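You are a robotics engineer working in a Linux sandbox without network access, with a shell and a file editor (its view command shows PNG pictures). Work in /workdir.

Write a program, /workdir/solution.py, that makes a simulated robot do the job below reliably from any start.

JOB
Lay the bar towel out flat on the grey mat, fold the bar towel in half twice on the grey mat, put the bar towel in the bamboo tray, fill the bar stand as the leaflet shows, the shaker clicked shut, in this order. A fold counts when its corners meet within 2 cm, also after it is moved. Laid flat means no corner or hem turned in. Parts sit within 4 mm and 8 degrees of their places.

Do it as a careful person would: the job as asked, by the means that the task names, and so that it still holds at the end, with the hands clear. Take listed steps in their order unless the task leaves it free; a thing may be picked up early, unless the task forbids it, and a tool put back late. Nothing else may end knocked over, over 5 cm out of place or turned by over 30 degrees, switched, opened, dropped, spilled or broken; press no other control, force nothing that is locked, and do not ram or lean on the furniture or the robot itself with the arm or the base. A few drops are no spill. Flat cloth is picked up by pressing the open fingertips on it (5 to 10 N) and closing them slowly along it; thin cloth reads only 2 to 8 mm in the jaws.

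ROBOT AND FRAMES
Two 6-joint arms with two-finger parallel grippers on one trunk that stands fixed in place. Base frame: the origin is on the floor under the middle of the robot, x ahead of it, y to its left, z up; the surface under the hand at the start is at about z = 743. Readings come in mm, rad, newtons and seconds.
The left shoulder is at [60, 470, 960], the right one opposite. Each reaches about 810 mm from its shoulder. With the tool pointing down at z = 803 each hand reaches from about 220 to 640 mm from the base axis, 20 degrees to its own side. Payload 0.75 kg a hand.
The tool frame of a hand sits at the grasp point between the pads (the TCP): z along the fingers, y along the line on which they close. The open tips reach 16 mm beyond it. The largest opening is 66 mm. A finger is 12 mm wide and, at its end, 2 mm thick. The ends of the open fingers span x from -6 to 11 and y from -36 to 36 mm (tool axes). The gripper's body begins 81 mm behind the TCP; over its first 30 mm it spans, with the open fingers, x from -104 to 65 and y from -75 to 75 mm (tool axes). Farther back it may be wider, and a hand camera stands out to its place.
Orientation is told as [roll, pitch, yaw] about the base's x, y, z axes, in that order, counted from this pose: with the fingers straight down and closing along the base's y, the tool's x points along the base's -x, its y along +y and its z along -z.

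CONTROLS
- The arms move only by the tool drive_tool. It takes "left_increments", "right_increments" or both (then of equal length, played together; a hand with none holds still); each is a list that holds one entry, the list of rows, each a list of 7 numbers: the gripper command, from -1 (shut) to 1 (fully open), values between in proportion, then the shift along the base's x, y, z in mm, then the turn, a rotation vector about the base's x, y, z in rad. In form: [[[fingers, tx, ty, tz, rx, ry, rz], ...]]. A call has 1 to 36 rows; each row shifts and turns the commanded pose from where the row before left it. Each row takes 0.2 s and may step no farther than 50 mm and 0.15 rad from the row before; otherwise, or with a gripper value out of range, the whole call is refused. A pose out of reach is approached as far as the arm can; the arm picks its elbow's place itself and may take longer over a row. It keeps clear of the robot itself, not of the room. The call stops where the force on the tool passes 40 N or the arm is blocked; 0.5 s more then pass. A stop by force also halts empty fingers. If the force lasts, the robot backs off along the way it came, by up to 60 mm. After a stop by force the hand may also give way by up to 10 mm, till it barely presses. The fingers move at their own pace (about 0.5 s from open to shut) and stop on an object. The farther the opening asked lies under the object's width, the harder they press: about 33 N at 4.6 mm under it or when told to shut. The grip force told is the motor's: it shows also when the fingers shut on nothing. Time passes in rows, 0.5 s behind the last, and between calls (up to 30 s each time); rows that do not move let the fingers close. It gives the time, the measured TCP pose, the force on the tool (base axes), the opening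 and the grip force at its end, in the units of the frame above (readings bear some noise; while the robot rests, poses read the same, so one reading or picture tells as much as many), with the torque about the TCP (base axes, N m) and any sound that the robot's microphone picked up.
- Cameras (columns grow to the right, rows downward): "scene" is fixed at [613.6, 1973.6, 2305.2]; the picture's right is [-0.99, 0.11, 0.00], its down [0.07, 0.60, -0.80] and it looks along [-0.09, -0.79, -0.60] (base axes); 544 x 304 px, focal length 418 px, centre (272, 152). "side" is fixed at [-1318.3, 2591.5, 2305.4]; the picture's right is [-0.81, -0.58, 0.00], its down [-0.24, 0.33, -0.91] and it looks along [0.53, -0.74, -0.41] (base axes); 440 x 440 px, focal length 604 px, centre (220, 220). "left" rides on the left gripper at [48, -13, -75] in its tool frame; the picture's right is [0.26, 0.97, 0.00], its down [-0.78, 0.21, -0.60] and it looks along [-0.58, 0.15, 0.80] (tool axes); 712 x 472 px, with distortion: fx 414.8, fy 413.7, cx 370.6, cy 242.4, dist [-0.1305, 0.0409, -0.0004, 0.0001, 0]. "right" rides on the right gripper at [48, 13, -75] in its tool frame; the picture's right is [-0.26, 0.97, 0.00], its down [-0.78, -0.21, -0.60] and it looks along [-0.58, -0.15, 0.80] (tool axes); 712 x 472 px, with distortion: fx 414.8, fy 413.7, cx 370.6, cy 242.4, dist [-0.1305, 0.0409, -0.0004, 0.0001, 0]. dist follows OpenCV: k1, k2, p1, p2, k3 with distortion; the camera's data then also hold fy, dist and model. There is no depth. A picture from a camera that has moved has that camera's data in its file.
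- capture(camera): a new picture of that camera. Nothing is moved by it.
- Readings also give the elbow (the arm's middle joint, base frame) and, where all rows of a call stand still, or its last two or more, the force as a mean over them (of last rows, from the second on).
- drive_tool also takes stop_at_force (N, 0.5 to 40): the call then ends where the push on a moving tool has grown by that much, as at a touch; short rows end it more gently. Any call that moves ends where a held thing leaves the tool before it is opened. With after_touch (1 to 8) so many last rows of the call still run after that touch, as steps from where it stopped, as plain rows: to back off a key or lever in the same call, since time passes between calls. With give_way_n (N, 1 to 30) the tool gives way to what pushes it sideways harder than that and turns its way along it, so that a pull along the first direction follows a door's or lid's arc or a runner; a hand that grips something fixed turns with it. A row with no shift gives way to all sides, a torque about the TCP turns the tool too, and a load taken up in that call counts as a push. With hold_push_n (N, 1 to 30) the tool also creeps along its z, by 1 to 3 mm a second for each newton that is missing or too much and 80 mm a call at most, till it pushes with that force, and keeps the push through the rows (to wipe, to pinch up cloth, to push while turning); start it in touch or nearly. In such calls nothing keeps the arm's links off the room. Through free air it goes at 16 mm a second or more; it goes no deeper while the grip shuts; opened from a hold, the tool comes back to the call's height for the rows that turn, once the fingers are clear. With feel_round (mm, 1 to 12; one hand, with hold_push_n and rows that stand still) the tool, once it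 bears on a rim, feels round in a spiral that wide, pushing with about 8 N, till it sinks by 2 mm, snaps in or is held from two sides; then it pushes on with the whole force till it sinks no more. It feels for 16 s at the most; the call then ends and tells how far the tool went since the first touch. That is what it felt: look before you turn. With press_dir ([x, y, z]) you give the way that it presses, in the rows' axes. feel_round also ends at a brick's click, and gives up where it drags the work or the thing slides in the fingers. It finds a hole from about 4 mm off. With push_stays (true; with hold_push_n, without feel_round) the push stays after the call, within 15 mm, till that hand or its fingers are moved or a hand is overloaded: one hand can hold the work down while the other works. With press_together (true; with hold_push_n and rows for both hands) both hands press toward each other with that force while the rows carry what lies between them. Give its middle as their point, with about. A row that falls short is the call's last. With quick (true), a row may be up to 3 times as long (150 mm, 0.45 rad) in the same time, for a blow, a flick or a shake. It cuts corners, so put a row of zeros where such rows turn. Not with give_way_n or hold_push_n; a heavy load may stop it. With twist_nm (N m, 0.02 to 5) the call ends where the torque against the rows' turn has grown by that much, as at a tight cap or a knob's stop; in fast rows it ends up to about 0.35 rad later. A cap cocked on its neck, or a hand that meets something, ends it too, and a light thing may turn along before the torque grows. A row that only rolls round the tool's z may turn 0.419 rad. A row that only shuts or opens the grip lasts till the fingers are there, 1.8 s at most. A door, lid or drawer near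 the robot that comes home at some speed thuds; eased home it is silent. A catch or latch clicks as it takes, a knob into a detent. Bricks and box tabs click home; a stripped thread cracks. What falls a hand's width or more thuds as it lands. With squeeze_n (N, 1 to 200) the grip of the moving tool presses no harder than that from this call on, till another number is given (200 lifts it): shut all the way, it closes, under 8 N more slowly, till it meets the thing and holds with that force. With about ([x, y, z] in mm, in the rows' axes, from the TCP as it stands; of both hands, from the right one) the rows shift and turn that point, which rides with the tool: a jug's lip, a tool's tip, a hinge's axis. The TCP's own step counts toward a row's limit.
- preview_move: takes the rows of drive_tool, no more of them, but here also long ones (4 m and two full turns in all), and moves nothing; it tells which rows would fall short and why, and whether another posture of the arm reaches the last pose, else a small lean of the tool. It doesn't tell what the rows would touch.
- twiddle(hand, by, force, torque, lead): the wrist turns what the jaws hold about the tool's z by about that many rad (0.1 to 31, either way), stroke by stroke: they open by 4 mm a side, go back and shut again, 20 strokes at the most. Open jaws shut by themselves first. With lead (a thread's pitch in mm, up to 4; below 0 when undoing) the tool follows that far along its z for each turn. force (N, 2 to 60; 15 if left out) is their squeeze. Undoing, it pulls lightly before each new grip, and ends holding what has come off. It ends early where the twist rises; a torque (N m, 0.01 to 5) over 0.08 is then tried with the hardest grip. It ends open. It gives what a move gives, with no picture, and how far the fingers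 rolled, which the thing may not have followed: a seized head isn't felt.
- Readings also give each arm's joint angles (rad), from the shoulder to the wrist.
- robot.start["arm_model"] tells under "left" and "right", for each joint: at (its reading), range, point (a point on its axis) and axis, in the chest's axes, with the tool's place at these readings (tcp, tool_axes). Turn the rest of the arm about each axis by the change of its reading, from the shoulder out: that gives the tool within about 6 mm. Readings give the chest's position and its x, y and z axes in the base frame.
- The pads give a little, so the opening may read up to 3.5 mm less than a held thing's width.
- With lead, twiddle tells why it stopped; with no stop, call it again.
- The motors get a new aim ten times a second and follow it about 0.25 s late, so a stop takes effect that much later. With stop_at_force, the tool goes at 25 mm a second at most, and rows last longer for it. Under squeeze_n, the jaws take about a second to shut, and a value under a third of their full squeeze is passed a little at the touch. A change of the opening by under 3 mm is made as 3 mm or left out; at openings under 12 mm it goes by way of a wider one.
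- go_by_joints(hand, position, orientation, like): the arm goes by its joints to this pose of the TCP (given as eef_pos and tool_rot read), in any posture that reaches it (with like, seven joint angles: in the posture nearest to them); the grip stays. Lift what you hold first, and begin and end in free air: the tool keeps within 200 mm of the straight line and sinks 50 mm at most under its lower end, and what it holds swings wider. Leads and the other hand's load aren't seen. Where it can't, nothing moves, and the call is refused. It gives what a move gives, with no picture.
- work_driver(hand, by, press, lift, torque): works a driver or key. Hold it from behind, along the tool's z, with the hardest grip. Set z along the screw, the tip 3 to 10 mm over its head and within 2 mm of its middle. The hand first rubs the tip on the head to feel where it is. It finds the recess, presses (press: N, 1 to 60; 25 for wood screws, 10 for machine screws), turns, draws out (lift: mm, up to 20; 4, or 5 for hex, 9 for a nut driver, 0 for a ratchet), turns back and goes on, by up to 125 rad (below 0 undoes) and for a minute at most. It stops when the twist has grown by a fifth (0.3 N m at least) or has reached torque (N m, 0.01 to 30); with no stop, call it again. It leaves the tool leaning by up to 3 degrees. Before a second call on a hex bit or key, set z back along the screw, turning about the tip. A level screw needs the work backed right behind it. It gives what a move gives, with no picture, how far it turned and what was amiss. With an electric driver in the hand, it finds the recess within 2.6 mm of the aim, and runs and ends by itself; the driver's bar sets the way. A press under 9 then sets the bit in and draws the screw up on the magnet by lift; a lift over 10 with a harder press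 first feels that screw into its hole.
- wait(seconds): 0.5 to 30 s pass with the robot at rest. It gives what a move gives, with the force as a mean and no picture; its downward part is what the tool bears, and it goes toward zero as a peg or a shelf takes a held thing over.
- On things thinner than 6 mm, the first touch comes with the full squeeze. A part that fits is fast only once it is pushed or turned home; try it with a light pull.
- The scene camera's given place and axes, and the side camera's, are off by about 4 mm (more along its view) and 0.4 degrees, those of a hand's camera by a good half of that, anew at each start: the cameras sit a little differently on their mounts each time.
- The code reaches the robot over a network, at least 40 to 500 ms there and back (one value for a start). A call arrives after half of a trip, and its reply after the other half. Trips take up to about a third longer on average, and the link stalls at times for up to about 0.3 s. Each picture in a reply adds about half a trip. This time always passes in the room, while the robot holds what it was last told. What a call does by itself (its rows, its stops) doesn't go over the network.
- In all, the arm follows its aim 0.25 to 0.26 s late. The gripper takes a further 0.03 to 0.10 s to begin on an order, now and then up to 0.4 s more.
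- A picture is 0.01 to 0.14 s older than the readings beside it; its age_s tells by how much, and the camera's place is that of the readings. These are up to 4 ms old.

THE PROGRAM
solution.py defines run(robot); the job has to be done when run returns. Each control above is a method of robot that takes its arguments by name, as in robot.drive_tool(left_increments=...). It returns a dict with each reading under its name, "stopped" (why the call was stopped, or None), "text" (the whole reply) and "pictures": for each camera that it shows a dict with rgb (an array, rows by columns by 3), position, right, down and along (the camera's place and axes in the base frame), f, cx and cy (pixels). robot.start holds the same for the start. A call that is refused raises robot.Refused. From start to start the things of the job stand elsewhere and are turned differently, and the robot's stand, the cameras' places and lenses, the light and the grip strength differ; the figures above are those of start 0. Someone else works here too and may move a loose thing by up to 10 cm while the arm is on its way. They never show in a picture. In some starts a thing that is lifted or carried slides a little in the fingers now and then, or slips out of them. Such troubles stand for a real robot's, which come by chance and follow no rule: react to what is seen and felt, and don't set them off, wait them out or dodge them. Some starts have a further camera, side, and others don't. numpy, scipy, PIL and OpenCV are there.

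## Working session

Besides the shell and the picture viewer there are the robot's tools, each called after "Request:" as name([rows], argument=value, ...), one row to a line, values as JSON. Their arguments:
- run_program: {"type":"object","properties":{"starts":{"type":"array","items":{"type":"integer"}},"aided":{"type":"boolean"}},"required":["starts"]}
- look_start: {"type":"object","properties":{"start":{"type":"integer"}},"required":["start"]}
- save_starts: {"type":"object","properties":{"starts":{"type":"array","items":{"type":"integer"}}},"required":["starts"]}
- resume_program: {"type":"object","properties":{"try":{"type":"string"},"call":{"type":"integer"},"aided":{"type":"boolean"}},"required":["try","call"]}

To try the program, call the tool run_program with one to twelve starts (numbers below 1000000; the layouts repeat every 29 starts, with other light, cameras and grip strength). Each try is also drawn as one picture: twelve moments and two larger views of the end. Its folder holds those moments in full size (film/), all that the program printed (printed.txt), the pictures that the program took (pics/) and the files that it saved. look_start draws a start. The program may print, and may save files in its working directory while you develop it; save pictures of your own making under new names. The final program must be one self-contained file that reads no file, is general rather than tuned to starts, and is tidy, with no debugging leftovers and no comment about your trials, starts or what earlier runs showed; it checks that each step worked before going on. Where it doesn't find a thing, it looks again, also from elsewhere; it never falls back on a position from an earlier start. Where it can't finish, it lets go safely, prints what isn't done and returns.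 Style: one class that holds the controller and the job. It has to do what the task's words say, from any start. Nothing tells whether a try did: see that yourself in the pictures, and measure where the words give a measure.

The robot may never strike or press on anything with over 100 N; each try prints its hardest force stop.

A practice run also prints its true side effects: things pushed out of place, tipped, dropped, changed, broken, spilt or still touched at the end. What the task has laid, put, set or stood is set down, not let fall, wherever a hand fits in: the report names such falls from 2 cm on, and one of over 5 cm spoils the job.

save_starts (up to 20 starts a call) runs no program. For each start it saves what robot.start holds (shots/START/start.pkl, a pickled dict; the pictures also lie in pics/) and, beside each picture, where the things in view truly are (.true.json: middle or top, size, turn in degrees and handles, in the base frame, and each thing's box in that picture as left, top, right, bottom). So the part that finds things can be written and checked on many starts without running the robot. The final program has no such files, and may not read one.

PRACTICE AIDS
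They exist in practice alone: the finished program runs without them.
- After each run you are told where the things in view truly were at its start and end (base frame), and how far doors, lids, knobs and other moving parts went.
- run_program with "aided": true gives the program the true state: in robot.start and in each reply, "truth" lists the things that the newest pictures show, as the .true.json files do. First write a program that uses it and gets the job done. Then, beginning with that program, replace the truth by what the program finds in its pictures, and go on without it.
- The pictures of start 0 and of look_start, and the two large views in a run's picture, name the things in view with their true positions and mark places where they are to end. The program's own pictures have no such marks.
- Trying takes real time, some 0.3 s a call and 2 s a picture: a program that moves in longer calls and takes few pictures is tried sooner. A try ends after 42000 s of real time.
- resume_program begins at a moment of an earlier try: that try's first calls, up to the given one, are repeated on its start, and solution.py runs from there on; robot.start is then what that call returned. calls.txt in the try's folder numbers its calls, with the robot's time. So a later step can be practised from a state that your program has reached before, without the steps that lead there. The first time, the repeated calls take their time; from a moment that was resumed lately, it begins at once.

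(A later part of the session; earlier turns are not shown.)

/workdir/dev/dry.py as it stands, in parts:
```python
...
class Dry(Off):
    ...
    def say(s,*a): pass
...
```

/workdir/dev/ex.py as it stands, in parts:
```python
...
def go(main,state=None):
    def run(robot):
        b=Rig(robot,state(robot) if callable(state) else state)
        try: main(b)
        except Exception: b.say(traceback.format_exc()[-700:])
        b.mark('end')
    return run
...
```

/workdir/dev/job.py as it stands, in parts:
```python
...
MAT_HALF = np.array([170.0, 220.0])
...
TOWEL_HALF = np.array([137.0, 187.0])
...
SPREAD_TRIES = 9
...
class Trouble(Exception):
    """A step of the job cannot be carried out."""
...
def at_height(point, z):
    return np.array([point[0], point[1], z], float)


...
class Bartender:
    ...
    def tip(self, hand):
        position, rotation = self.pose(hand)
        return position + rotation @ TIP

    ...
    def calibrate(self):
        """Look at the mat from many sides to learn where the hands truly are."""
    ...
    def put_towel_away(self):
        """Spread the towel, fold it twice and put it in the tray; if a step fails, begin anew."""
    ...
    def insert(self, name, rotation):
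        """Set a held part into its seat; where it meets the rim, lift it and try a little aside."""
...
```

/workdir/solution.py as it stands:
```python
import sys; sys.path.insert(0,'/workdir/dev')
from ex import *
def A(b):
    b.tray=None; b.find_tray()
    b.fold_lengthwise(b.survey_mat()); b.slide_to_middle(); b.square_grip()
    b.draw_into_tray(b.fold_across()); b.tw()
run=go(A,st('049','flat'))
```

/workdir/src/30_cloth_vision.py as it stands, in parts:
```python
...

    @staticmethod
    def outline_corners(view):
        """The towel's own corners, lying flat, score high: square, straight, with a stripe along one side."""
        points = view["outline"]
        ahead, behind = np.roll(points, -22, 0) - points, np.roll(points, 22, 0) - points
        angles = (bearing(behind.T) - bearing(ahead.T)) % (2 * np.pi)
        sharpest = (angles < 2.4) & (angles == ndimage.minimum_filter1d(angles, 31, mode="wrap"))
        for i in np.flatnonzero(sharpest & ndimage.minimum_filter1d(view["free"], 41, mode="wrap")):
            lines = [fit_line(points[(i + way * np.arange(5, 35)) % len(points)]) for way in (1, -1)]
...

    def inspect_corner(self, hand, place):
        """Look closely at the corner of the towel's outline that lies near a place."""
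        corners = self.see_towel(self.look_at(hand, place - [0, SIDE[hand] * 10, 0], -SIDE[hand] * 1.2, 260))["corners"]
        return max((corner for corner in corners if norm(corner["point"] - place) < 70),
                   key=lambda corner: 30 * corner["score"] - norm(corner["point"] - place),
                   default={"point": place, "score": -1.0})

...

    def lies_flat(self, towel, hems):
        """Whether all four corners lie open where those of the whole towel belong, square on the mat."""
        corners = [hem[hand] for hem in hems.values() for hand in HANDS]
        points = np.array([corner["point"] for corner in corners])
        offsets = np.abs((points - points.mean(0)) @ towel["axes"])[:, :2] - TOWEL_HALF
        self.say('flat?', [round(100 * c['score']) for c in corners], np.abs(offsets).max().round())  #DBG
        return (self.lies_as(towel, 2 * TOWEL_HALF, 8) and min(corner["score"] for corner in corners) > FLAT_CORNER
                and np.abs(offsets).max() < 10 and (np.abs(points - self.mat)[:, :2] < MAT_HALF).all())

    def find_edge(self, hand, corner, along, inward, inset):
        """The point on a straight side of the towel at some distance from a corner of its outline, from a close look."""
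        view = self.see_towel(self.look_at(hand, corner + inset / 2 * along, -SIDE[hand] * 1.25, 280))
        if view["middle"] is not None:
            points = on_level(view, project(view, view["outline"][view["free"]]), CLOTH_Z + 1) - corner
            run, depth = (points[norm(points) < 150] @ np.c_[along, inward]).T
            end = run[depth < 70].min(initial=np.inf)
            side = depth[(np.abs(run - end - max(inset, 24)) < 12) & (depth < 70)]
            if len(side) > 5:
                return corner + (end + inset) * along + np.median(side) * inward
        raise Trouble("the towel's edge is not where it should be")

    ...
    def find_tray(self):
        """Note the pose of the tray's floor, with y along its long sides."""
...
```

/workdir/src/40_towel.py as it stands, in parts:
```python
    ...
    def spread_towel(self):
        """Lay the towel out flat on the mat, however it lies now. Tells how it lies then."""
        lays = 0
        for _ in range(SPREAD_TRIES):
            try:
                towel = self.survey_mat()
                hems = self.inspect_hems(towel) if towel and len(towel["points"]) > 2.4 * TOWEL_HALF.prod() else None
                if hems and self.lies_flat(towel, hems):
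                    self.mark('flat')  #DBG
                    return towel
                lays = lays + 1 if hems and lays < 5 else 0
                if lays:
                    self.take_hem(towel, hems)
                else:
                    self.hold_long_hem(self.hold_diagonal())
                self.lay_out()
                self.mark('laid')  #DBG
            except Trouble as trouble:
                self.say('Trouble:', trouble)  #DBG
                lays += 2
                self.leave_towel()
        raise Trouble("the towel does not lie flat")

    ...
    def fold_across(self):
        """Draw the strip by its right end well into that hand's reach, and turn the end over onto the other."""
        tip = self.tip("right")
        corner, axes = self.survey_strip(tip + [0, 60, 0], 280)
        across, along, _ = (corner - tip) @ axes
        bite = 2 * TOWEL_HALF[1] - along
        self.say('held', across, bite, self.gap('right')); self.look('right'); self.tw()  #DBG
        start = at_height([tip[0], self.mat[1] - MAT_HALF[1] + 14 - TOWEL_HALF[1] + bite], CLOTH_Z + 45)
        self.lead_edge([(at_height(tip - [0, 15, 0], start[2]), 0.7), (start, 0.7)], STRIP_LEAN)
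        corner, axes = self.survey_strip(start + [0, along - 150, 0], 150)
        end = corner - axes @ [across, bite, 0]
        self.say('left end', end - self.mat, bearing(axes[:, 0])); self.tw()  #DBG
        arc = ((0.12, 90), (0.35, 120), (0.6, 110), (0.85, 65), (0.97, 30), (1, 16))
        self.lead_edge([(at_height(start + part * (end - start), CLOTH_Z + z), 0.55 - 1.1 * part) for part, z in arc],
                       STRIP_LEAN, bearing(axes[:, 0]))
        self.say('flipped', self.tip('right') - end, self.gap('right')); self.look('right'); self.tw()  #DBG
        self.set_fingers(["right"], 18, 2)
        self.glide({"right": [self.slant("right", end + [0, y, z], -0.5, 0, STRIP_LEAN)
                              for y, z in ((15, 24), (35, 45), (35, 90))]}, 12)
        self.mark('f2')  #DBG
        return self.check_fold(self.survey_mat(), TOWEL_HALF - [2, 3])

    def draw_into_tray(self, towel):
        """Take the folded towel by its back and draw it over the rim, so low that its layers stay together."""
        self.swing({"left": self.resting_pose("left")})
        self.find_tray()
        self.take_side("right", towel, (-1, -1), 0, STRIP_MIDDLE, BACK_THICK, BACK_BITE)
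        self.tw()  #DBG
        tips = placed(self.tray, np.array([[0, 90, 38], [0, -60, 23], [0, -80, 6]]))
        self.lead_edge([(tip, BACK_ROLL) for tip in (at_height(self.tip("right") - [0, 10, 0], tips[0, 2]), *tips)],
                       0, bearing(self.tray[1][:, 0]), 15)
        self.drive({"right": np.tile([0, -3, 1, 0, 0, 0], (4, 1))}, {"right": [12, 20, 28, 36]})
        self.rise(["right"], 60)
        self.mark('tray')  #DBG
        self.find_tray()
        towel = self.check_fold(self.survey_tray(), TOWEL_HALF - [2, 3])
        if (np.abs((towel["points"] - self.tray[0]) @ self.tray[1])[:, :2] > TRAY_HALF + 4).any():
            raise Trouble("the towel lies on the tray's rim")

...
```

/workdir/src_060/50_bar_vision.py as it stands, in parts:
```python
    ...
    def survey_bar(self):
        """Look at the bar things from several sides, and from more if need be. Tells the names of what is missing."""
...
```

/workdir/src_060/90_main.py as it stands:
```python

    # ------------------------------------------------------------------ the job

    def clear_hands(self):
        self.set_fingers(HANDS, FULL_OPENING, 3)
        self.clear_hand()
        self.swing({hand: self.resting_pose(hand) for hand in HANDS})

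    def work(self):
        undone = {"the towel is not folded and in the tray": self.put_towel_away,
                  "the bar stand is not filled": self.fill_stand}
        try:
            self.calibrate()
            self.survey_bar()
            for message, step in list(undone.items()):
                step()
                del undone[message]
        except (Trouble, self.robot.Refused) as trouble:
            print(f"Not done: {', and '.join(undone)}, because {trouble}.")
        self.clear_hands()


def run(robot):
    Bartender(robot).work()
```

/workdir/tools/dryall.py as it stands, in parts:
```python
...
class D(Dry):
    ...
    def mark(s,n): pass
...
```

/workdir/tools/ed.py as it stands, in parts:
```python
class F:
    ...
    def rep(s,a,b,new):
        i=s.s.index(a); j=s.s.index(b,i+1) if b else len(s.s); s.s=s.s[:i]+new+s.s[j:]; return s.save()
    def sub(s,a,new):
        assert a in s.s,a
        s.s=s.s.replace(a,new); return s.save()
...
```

View /workdir/view/a.jpg

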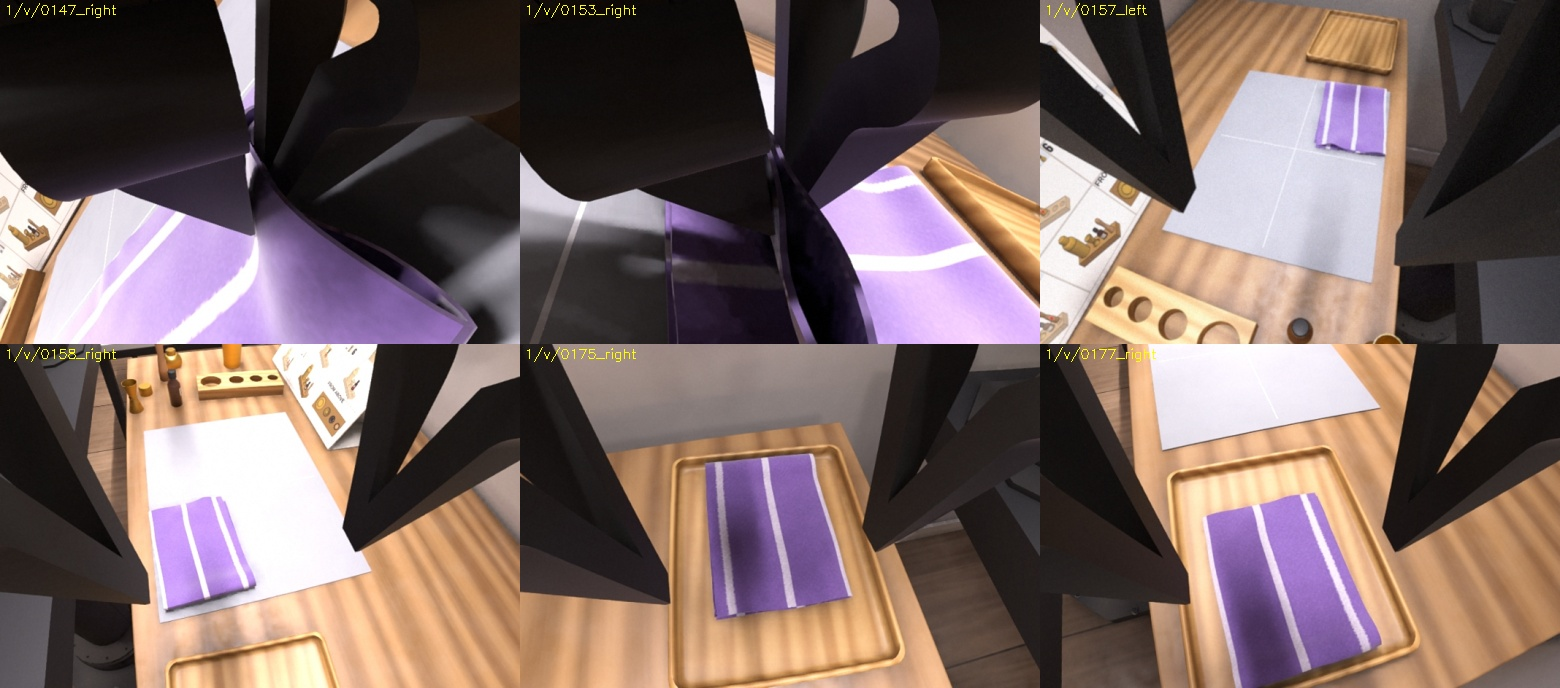

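```bash
cd /workdir && cat tools/lays.py tools/kinks.py; python3 tools/lays.py '060_*' | head -90
```

```text
# lays.py RUNGLOB: per lay: how gripped, true corner state
import sys,re,glob,numpy as np
R=[]
for d in sorted(glob.glob(f'/workdir/runs/{sys.argv[1]}')):
    g={}; how={}; last=''; rect=None
    for l in open(d+'/out.txt'):
        m=re.match(r'\[(\d+)\] +(.*)',l)
        if not m: continue
        n,t=m.groups(); t=re.sub(r'np\.float\d+','',t); a=t.split()
        if a[0]=='take': how[a[1]]='c' if float(a[2])>.45 else 'b'
        if a[0]=='hem': how[a[2]]=('f' if a[1]=='1' else 'n'); how[a[2]]=how[a[2]].upper() if float(a[3])>30 else how[a[2]]
        if a[0]=='pinch': g.update(eval(t[6:]))
        if a[0]=='taut': taut=a[1:4]
        if a[0]=='down': down=t
        if a[0]=='MARK': last=a[1]
        if a[0]=='RECT': rect=re.findall(r'(\d+)\.(?!\d)',t)[:2]
        if a[0]=='TRUE' and last=='laid':
            last=''; C=np.array(eval(t[5:t.index(']]')+2]),float); op=float(t[t.index(']]')+2:].split()[0])
            I=[(C@[w,s,0]).argmax() for w in(-1,1) for s in(1,-1)]; C=C[I]
            far=np.linalg.norm(C[2]-C[3]); u=(C[2]-C[3])/max(far,1); v=np.cross(u,[0,0,1])
            e=[np.array([(C[k]-C[k+2])@v+274,-s*(C[k]-C[k+2])@u,C[k,2]]).round().astype(int) for k,s in((0,1),(1,-1))]
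            R.append((d.split('runs/')[1].replace('_start','_'),int(n),how['left']+how['right'],g['left'],g['right'],I,round(far),e,op,down))
if __name__=='__main__':
  for r in R: print(r[0],r[1],r[2],r[3],r[4],'%d%d'%tuple(r[5][:2]),r[6],*[' '.join(map(str,x))+' |' for x in r[7]],r[8])
# kinks.py RUNGLOB lo hi : near-corner close-ups with score in range
import sys,re; sys.path[:0]=['/workdir/dev','/workdir/tools']
from rig import *; from mont import mont
ims=[];L=[]
for d in sorted(glob.glob(f'/workdir/runs/{sys.argv[1]}')):
    op=''
    for l in open(d+'/out.txt'):
        if 'TRUE' in l: op=l.split(']]')[1].split()[0]; C=np.array(eval(l[l.index('[['):l.index(']]')+2]),float)
        m=re.match(r'\[(\d+)\] flat\? (\[.*\])',l)
        if m:
            n=int(m[1]); sc=eval(m[2])
            I=[(C@[w,s,0]).argmax() for w in(-1,1) for s in(1,-1)]; D=C[I]; u=unit(D[2]-D[3]); v=np.cross(u,UP)
            for k in (0,1):
                if int(sys.argv[2])<=sc[k]<int(sys.argv[3]):
                    f=glob.glob(f'{d}/v/{n-6+2*k:04d}*')[0]; H=85
                    e=[int((D[k]-D[k+2])@v+274),int(-(1-2*k)*(D[k]-D[k+2])@u),int(D[k,2])]
                    ims.append(loadv(f)['rgb'][175-H:175+H,370-H:370+H][::-1,::-1,::-1].copy()); L.append(f"{sc[k]} {op} {e}".replace(', ',','))
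print(len(ims)); mont(ims[:28],'/workdir/view/a.jpg',7,220,L[:28])
060_31 125 cc 2.0 1.7 12 430 274 0 11 | 72 161 2 | 0.47
060_31 171 cc 2.0 1.5 03 375 0 -1 6 | -1 4 8 | 1.0
060_31 301 cc 3.1 2.0 03 355 56 -41 8 | 4 54 9 | 0.87
060_31 331 ff 2.0 1.8 12 365 4 6 1 | 0 -9 7 | 0.98
060_31 361 ff 1.5 1.5 03 373 0 -1 1 | 3 3 2 | 1.0
060_31 518 cc 0.7 2.2 12 334 11 54 2 | 71 -53 13 | 0.79
060_31 627 cc 2.5 1.8 03 370 4 -7 5 | 2 6 1 | 1.0
060_31 760 cc 1.8 2.7 12 306 7 27 2 | 93 -60 14 | 0.73
060_31 790 nN 2.0 2.4 12 258 10 35 2 | 114 -94 33 | 0.73
060_31 829 nn 1.8 2.1 12 352 9 18 8 | 77 -11 8 | 0.83
060_31 859 nn 2.0 2.9 12 350 22 17 6 | 72 -16 9 | 0.84
060_31 889 ff 1.5 1.3 03 344 13 -20 2 | 21 18 11 | 0.94
060_31 919 nN 1.3 1.8 03 348 12 -11 6 | 19 20 11 | 0.92
060_31 1000 cc 3.1 1.7 03 323 71 -51 1 | 13 31 2 | 0.82
060_34 138 cc 1.5 1.7 30 372 0 -9 1 | 0 8 1 | 1.0
060_34 232 cc 1.9 1.7 21 373 1 -5 1 | -2 9 4 | 1.0
060_34 461 cc 2.7 2.0 21 365 10 -11 14 | -1 6 8 | 0.98
060_34 491 nn 0.5 2.0 31 267 274 0 6 | 40 95 8 | 0.37
060_34 538 cc 2.0 1.7 12 362 -2 8 1 | 18 -20 1 | 0.99
060_34 574 nn 1.7 1.7 12 368 13 7 9 | 1 4 6 | 0.94
060_34 604 ff 1.9 1.9 03 377 6 -4 16 | 3 27 13 | 0.99
060_34 634 ff 1.5 1.9 12 370 9 9 20 | 3 -7 1 | 0.97
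060_34 664 nn 2.0 1.4 12 370 42 1 8 | 15 4 1 | 0.9
060_34 703 nn 1.9 1.9 12 373 5 11 10 | 1 0 7 | 0.98
060_34 733 ff 1.5 1.7 03 374 -1 2 11 | 9 5 1 | 0.99
060_35 111 cc 2.0 2.0 12 376 -1 -1 5 | 2 4 5 | 0.99
060_35 244 cc 1.7 2.5 12 310 -2 34 1 | 62 -79 12 | 0.83
060_35 274 ff 1.7 1.7 03 377 -1 4 2 | 5 24 3 | 0.96
060_35 304 ff 1.4 2.0 12 376 10 2 12 | -1 4 5 | 0.98
060_35 563 bc 2.5 1.7 12 364 36 -7 2 | 0 19 8 | 0.92
060_35 593 ff 2.0 3.4 03 375 0 -1 5 | -1 4 3 | 1.0
060_35 764 bc 2.8 2.2 02 128 35 -106 18 | 68 -117 24 | 0.47
060_35 885 cb 1.7 3.1 13 332 274 0 38 | 98 34 21 | 0.44
060_35 940 cb 2.0 3.1 03 333 2 12 8 | 44 -19 1 | 0.86
060_35 970 nn 2.2 3.1 03 371 0 14 6 | 40 9 1 | 0.94
060_36 111 cc 1.7 1.6 12 374 0 -6 1 | 9 9 2 | 0.99
060_36 150 ff 1.8 2.5 03 376 5 10 15 | 12 0 18 | 0.98
060_36 180 ff 2.8 2.6 12 374 8 7 9 | 10 4 1 | 0.99
060_36 219 ff 1.8 3.2 03 375 5 7 1 | 33 9 14 | 0.97
060_36 249 ff 1.9 1.9 12 375 1 7 6 | 2 7 1 | 0.99
060_36 425 cc 1.9 2.4 20 377 274 0 8 | 274 0 29 | 0.27
060_36 526 cc 2.0 2.2 12 376 6 4 11 | 3 4 1 | 0.99
060_36 980 cc 2.2 2.0 21 373 1 -4 7 | 10 16 16 | 0.96
060_36 1010 nn 2.0 2.2 21 371 1 -2 1 | 4 7 15 | 0.96
060_36 1040 ff 1.8 1.6 30 374 3 13 6 | 17 -11 1 | 0.97
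060_36 1070 nn 2.0 1.8 30 376 -1 20 6 | 14 -9 10 | 0.97
060_36 1100 nn 2.5 1.9 30 372 12 5 2 | 0 2 4 | 0.97
060_36 1130 ff 2.5 1.9 21 359 30 -10 17 | 0 4 12 | 0.94
060_36 1190 cc 2.0 2.0 21 341 18 -23 6 | 3 -1 9 | 0.96
060_36 1220 nn 2.0 1.8 21 341 13 -25 2 | 1 -1 8 | 0.96
060_36 1250 nn 2.2 1.8 21 359 14 -18 5 | 10 7 9 | 0.96
060_36 1280 nn 2.0 2.0 21 344 15 -25 9 | 3 0 4 | 0.96
060_36 1310 nn 1.8 2.0 21 347 12 -25 1 | 5 0 4 | 0.96
060_36 1340 nn 1.9 2.2 21 347 20 -17 1 | 3 3 8 | 0.96
060_36 1408 bc 2.3 2.2 21 313 131 -105 9 | 9 72 5 | 0.78
060_36 1438 Nn 0.6 2.0 31 237 274 0 12 | 51 93 14 | 0.36
060_38 111 cc 1.5 1.9 12 376 -1 2 4 | -1 4 1 | 1.0
060_38 288 cc 2.3 1.9 30 370 8 9 15 | 2 8 4 | 0.94
060_38 318 ff 2.3 1.1 21 373 -2 8 1 | 2 8 -2 | 0.98
060_38 410 cc 1.5 1.9 21 372 13 -9 1 | 0 15 1 | 0.99
060_38 446 ff 1.9 1.9 30 373 11 13 9 | 1 -3 1 | 1.0
060_38 476 ff 1.9 1.5 21 372 2 -6 4 | 0 26 1 | 0.98
060_38 506 ff 1.9 1.9 30 366 10 20 9 | -2 -15 1 | 1.0
060_38 536 ff 2.3 1.5 21 360 18 -23 3 | 25 30 9 | 0.95
060_38 566 nN 1.5 2.3 21 367 0 12 1 | 39 10 15 | 0.93
060_38 596 fF 1.9 2.3 30 361 9 21 12 | 3 -19 1 | 0.98
060_38 664 cc 1.5 1.5 30 354 -2 6 10 | 0 -17 6 | 0.99
060_38 694 nn 1.5 1.5 30 367 5 13 15 | -1 -1 6 | 0.98
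060_38 724 ff 1.5 1.9 21 374 2 -2 1 | 26 20 11 | 0.97
060_38 841 cb 1.9 2.3 21 323 6 -2 1 | 59 -16 12 | 0.86
060_38 941 cc 1.5 1.5 03 359 22 -20 12 | 17 79 9 | 0.89
060_38 971 Ff 1.5 2.3 12 352 18 17 1 | -1 -15 1 | 0.96
060_38 1001 ff 1.9 1.9 03 364 6 -10 2 | 9 28 14 | 0.97
060_40 111 cc 1.9 1.9 12 431 274 0 1 | 53 147 2 | 0.54
060_40 164 cc 2.6 2.0 03 370 6 -12 1 | -3 7 1 | 1.0
060_40 194 nn 1.9 1.7 03 372 7 -6 8 | -2 18 1 | 0.98
060_40 268 nn 1.9 2.0 03 372 4 0 3 | -1 13 3 | 0.99
060_40 681 bc 2.6 2.4 03 366 39 -25 10 | 45 37 11 | 0.84
060_40 711 ff 2.9 1.9 12 373 -2 19 1 | 26 -18 2 | 0.97
060_40 741 nn 2.0 9.5 12 358 20 14 1 | 117 1 1 | 0.82
060_40 771 ff 1.7 1.7 03 357 13 -8 17 | 6 -1 1 | 0.96
```

```bash
cd /workdir && cat > tools/flat.py <<'E'
import sys,re,glob,numpy as np
R=[]
for d in sorted(sum((glob.glob(f'/workdir/runs/{g}') for g in sys.argv[1:]),[])):
    for l in open(d+'/out.txt'):
        l=re.sub(r'np\.float\d+','',l)
        if 'RECT' in l: rect=[float(x) for x in re.findall(r'\d+\.\d*',l)]
        if 'TRUE' in l: op=float(l.split(']]')[1].split()[0]); top=float(l.split(']]')[1].split()[1]); C=np.array(eval(l[l.index('[['):l.index(']]')+2]),float)
        m=re.match(r'\[(\d+)\] flat\? (\[.*\]) (\S+)',l)
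        if m and op>=0.9:
            I=[(C@[w,s,0]).argmax() for w in(-1,1) for s in(1,-1)]; D=C[I]
            P=np.array([[w*137,s*187] for w in(-1,1) for s in(1,-1)]); z=lambda A:A[:,0]+1j*A[:,1]
            a=z(D)-z(D).mean(); r=(a*z(P).conj()).sum(); e=np.abs(a-z(P)*r/abs(r))
            R.append((round(e.max()),op,int(top-743),d.split('runs/')[1].replace('_start','_'),m[1],int(rect[0]-274),int(rect[1]-374),int(rect[2]),min(eval(m[2])),m[3]))
for r in sorted(R): print(*r)
E
python3 tools/flat.py '060_*' '049_*' | column -c 200
```

```text
bash: column: command not found
Exception ignored on flushing sys.stdout:
BrokenPipeError: [Errno 32] Broken pipe
```

```bash
cd /workdir && python3 tools/flat.py '060_*' '049_*' | paste - - 
```

```text
2 0.98 7 049_13 127 0 0 9 82 3.0	2 1.0 5 060_38 119 1 -2 6 83 1.0
2 1.0 8 060_31 179 1 -5 3 62 4.0	2 1.0 8 060_35 601 -2 -5 6 76 3.0
3 0.98 8 049_1 119 -1 -2 7 61 6.0	3 0.99 6 060_35 119 -2 -5 8 81 4.0
3 0.99 9 049_10 128 -2 -3 5 78 3.0	3 1.0 8 060_31 369 -3 -2 5 80 4.0
3 1.0 10 049_0 149 2 -2 8 79 3.0	4 0.99 12 060_36 534 0 -6 5 66 7.0
4 1.0 6 060_34 146 0 -6 9 81 6.0	4 1.0 9 060_34 240 1 -5 9 82 5.0
5 1.0 16 060_31 635 1 -5 7 74 8.0	6 0.98 12 060_35 312 -6 -5 7 78 8.0
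6 1.0 12 060_40 172 1 -2 13 70 4.0	7 0.96 35 060_36 1018 1 -24 0 78 7.0
7 0.98 18 060_36 158 -2 -5 13 -21 12.0	7 0.99 11 060_36 257 -4 -7 6 70 8.0
7 0.99 14 060_36 188 -2 -6 12 46 14.0	8 0.98 12 060_31 339 -3 -6 11 12 9.0
8 0.98 14 049_4 119 -4 -5 6 82 9.0	8 0.99 15 060_34 741 -5 -6 11 73 7.0
8 1.0 16 049_8 208 0 -7 9 2 12.0	9 0.97 24 060_36 1108 -5 -18 9 63 9.0
9 0.97 27 060_34 642 -3 -19 10 64 9.0	9 0.97 29 060_36 1078 -1 -21 7 51 11.0
9 0.98 13 060_38 326 -4 -3 10 75 9.0	9 0.98 13 060_38 345 -3 -3 10 76 9.0
9 0.98 13 060_38 364 -4 -3 12 75 9.0	9 0.98 17 060_34 469 -1 -15 8 63 10.0
9 0.98 17 060_34 711 -3 -12 8 69 8.0	9 0.99 11 060_40 276 -3 -5 10 78 9.0
9 0.99 14 060_38 418 1 -10 12 44 9.0	9 0.99 17 060_36 119 1 -6 24 51 12.0
10 0.97 29 060_36 1048 -1 -18 9 28 9.0	10 0.98 14 060_40 202 -4 -9 14 58 11.0
11 0.96 25 060_40 779 -7 -8 18 -11 13.0	12 0.94 21 060_38 296 -5 -15 8 52 17.0
12 0.96 33 060_36 854 -5 -16 7 37 13.0	12 1.0 10 060_38 454 4 0 17 -24 12.0
13 0.94 25 060_34 582 -9 -19 11 76 13.0	13 0.98 15 060_38 702 -2 -8 12 28 12.0
13 0.99 16 060_34 546 0 -11 19 50 13.0	13 1.0 18 049_0 119 -1 -7 16 76 8.0
14 0.96 35 060_36 988 -2 -23 0 49 18.0	14 0.99 15 060_38 672 2 -8 18 76 16.0
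15 0.96 32 060_36 1258 0 -22 7 -22 17.0	15 0.97 36 060_40 719 -5 -13 10 65 16.0
16 0.98 12 060_38 484 -2 -6 12 17 17.0	16 0.99 24 060_34 612 -1 -9 24 -8 11.0
17 0.94 28 060_36 1138 -2 -26 12 -9 15.0	17 0.96 13 060_35 282 -5 -11 16 70 18.0
17 1.0 9 060_38 514 0 -1 17 -22 11.0	18 0.96 28 060_36 1348 -3 -24 20 13 18.0
18 0.98 12 060_38 604 -3 -4 13 45 18.0	19 0.96 28 060_36 1318 1 -21 21 -8 23.0
20 0.96 29 060_36 1288 0 -27 13 -22 22.0	20 0.96 31 060_36 1228 0 -26 21 -21 23.0
21 0.92 20 060_35 571 -11 -17 10 57 19.0	21 0.96 30 060_36 1198 0 -25 9 -22 23.0
22 0.97 14 060_36 227 -9 -2 15 -1 19.0	23 0.97 14 060_38 1009 -6 -6 16 -13 14.0
23 0.97 15 060_38 732 -5 -3 23 -7 19.0	23 0.97 15 060_38 757 -5 -1 22 -8 19.0
23 0.97 15 060_38 776 -5 -2 23 -7 19.0	23 0.97 15 060_38 795 -3 -1 23 -6 20.0
24 0.9 30 060_34 672 -14 -35 20 64 28.0	24 0.96 16 060_38 979 -4 -10 20 -9 20.0
26 0.94 26 060_31 897 -3 -16 27 -18 23.0	27 0.92 28 060_31 927 -3 -19 25 40 26.0
28 0.9 38 060_36 896 -11 -16 22 0 30.0	28 0.9 38 060_36 915 -11 -14 24 -30 36.0
28 0.9 38 060_36 934 -12 -17 18 3 26.0	28 0.94 23 060_35 978 -11 -12 30 -6 23.0
28 0.95 14 060_38 544 -7 -8 22 -9 19.0	29 0.93 27 060_38 574 -2 -31 10 -42 22.0
30 0.91 32 060_40 246 -15 -9 37 28 34.0	43 0.96 22 049_8 238 -2 -14 33 -40 26.0
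```

```bash
cd /workdir && python3 - <<'E'
import sys; sys.path.insert(0,'tools')
from ed import F
f=F('30_cloth_vision.py')
f.rep('''    @staticmethod
    def lies_as''','''    def inspect_corner''','''    @staticmethod
    def check_fold(towel, size, within=10):
        """Pass on a folded towel whose outline leaves no room for corners that lie apart."""
        if towel is None or (np.abs(towel["size"] - size) > within).any() or towel["blunt"].max() > 20:
            raise Trouble("the corners of the folded towel do not meet")
        return towel

''')
f.rep('''    def lies_flat''','''    def find_edge''','''    def lies_flat(self, towel, hems, within):
        """Whether the hems and all four corners lie where those of the whole towel belong, square on the mat."""
        points = np.array([corner["point"] for hem in hems.values() for corner in hem.values()])
        offsets = np.abs((points - points.mean(0)) @ towel["axes"])[:, :2] - TOWEL_HALF
        flaws = np.r_[offsets.ravel(), (towel["size"] - 2 * TOWEL_HALF) * [1.5, 1], 0.6 * towel["blunt"]]
        self.say('flat?', [round(100 * c['score']) for h in hems.values() for c in h.values()], np.abs(offsets).max().round())  #DBG
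        return np.abs(flaws).max() < within and (np.abs(points - self.mat)[:, :2] < MAT_HALF).all()

''')
f=F('40_towel.py')
f.sub('''        for _ in range(SPREAD_TRIES):''','''        for attempt in range(SPREAD_TRIES):''')
f.sub('''self.lies_flat(towel, hems):''','''self.lies_flat(towel, hems, min(12 + attempt, 17)):''')
f.sub('''start = at_height([tip[0], self.mat[1]''','''start = at_height([tip[0] + 15, self.mat[1]''')
f.sub('''[[0, 90, 38], [0, -60, 23], [0, -80, 6]]''','''[[0, 90, 38], [0, -45, 23], [0, -64, 6]]''')
f=F('90_main.py')
f.sub('''            self.survey_bar()
''','''            self.survey_bar()
            self.find_tray()
''')
E
python3 tools/build.py; python3 tools/dryall.py; grep -n "def survey_bar" -A40 src/50_bar_vision.py
```

```text
ok
185:    def survey_bar(self):
186-        """Look at the bar things from several sides, and from more if need be. Tells the names of what is missing."""
187-        views = []
188-        self.swing({"right": self.resting_pose("right")})
189-        for stations in (((380, 360, 0.9), (380, 430, -0.6), (540, 380, 0.0), (450, 330, -1.3)),
190-                         ((560, 540, 0.4), (300, 560, 1.4), (290, 300, -1.8), (540, 200, -0.5))):
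191-            views += [self.look_at("left", np.array([x, self.mat[1] + y, STAND_Z]), heading, 440) for x, y, heading in stations]
192-            missing = self.search_bar(views)
193-            if not missing:
194-                break
195-        return missing
196-
197-    def see_label(self, views):
198-        """The heading of the bottle's label, a patch that is bluer than the glass below it."""
199-        out = compass(np.radians(np.arange(360)))
200-        total, weight = np.zeros((2, 360)), 0.02
201-        for view in views:
202-            foot = self.fit_part([view], "bottle", self.parts["bottle"])[0]
203-            points = foot + 15.5 * out + np.r_[8:23:2, 30:45:2][:, None, None] * UP
204-            pixels = project(view, points)
205-            blue = sample(np.log((view["rgb"][..., 2] + 10.0) / (view["rgb"][..., 0] + 10.0)), pixels)
206-            seen = np.maximum((unit((view["eye"] - foot) * [1, 1, 0]) * out).sum(1) - 0.4, 0)
207-            seen *= sample(view["cues"][..., 4], pixels).min(0) * self.in_sight(view["eye"], points[8], ["bottle"])
208-            contrast = blue[8:].mean(0) - blue[:8].mean(0)
209-            total += seen * np.array([contrast, ndimage.gaussian_filter1d(contrast, 4, order=1, mode="wrap")])
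210-            weight += seen
211-        contrast, slope = total / weight
212-        sides = np.roll(slope, LABEL_DEGREES // 2) - np.roll(slope, -(LABEL_DEGREES // 2))
213-        return np.radians((ndimage.uniform_filter1d(contrast, LABEL_DEGREES, mode="wrap") + 3 * sides).argmax())
```

```bash
cd /workdir && cat > dev/bench.py <<'E'
import sys; sys.path.insert(0,'/workdir/dev')
from ex import *
import job
job.TOWEL_TRIES=1; job.SPREAD_TRIES=4
def main(b):
    b.calibrate(); b.say(b.survey_bar()); b.find_tray(); b.mark('cal')
    b.put_towel_away(); b.say('DONE')
run=go(main)
E
cp dev/bench.py solution.py
```

```text
(no output)
```

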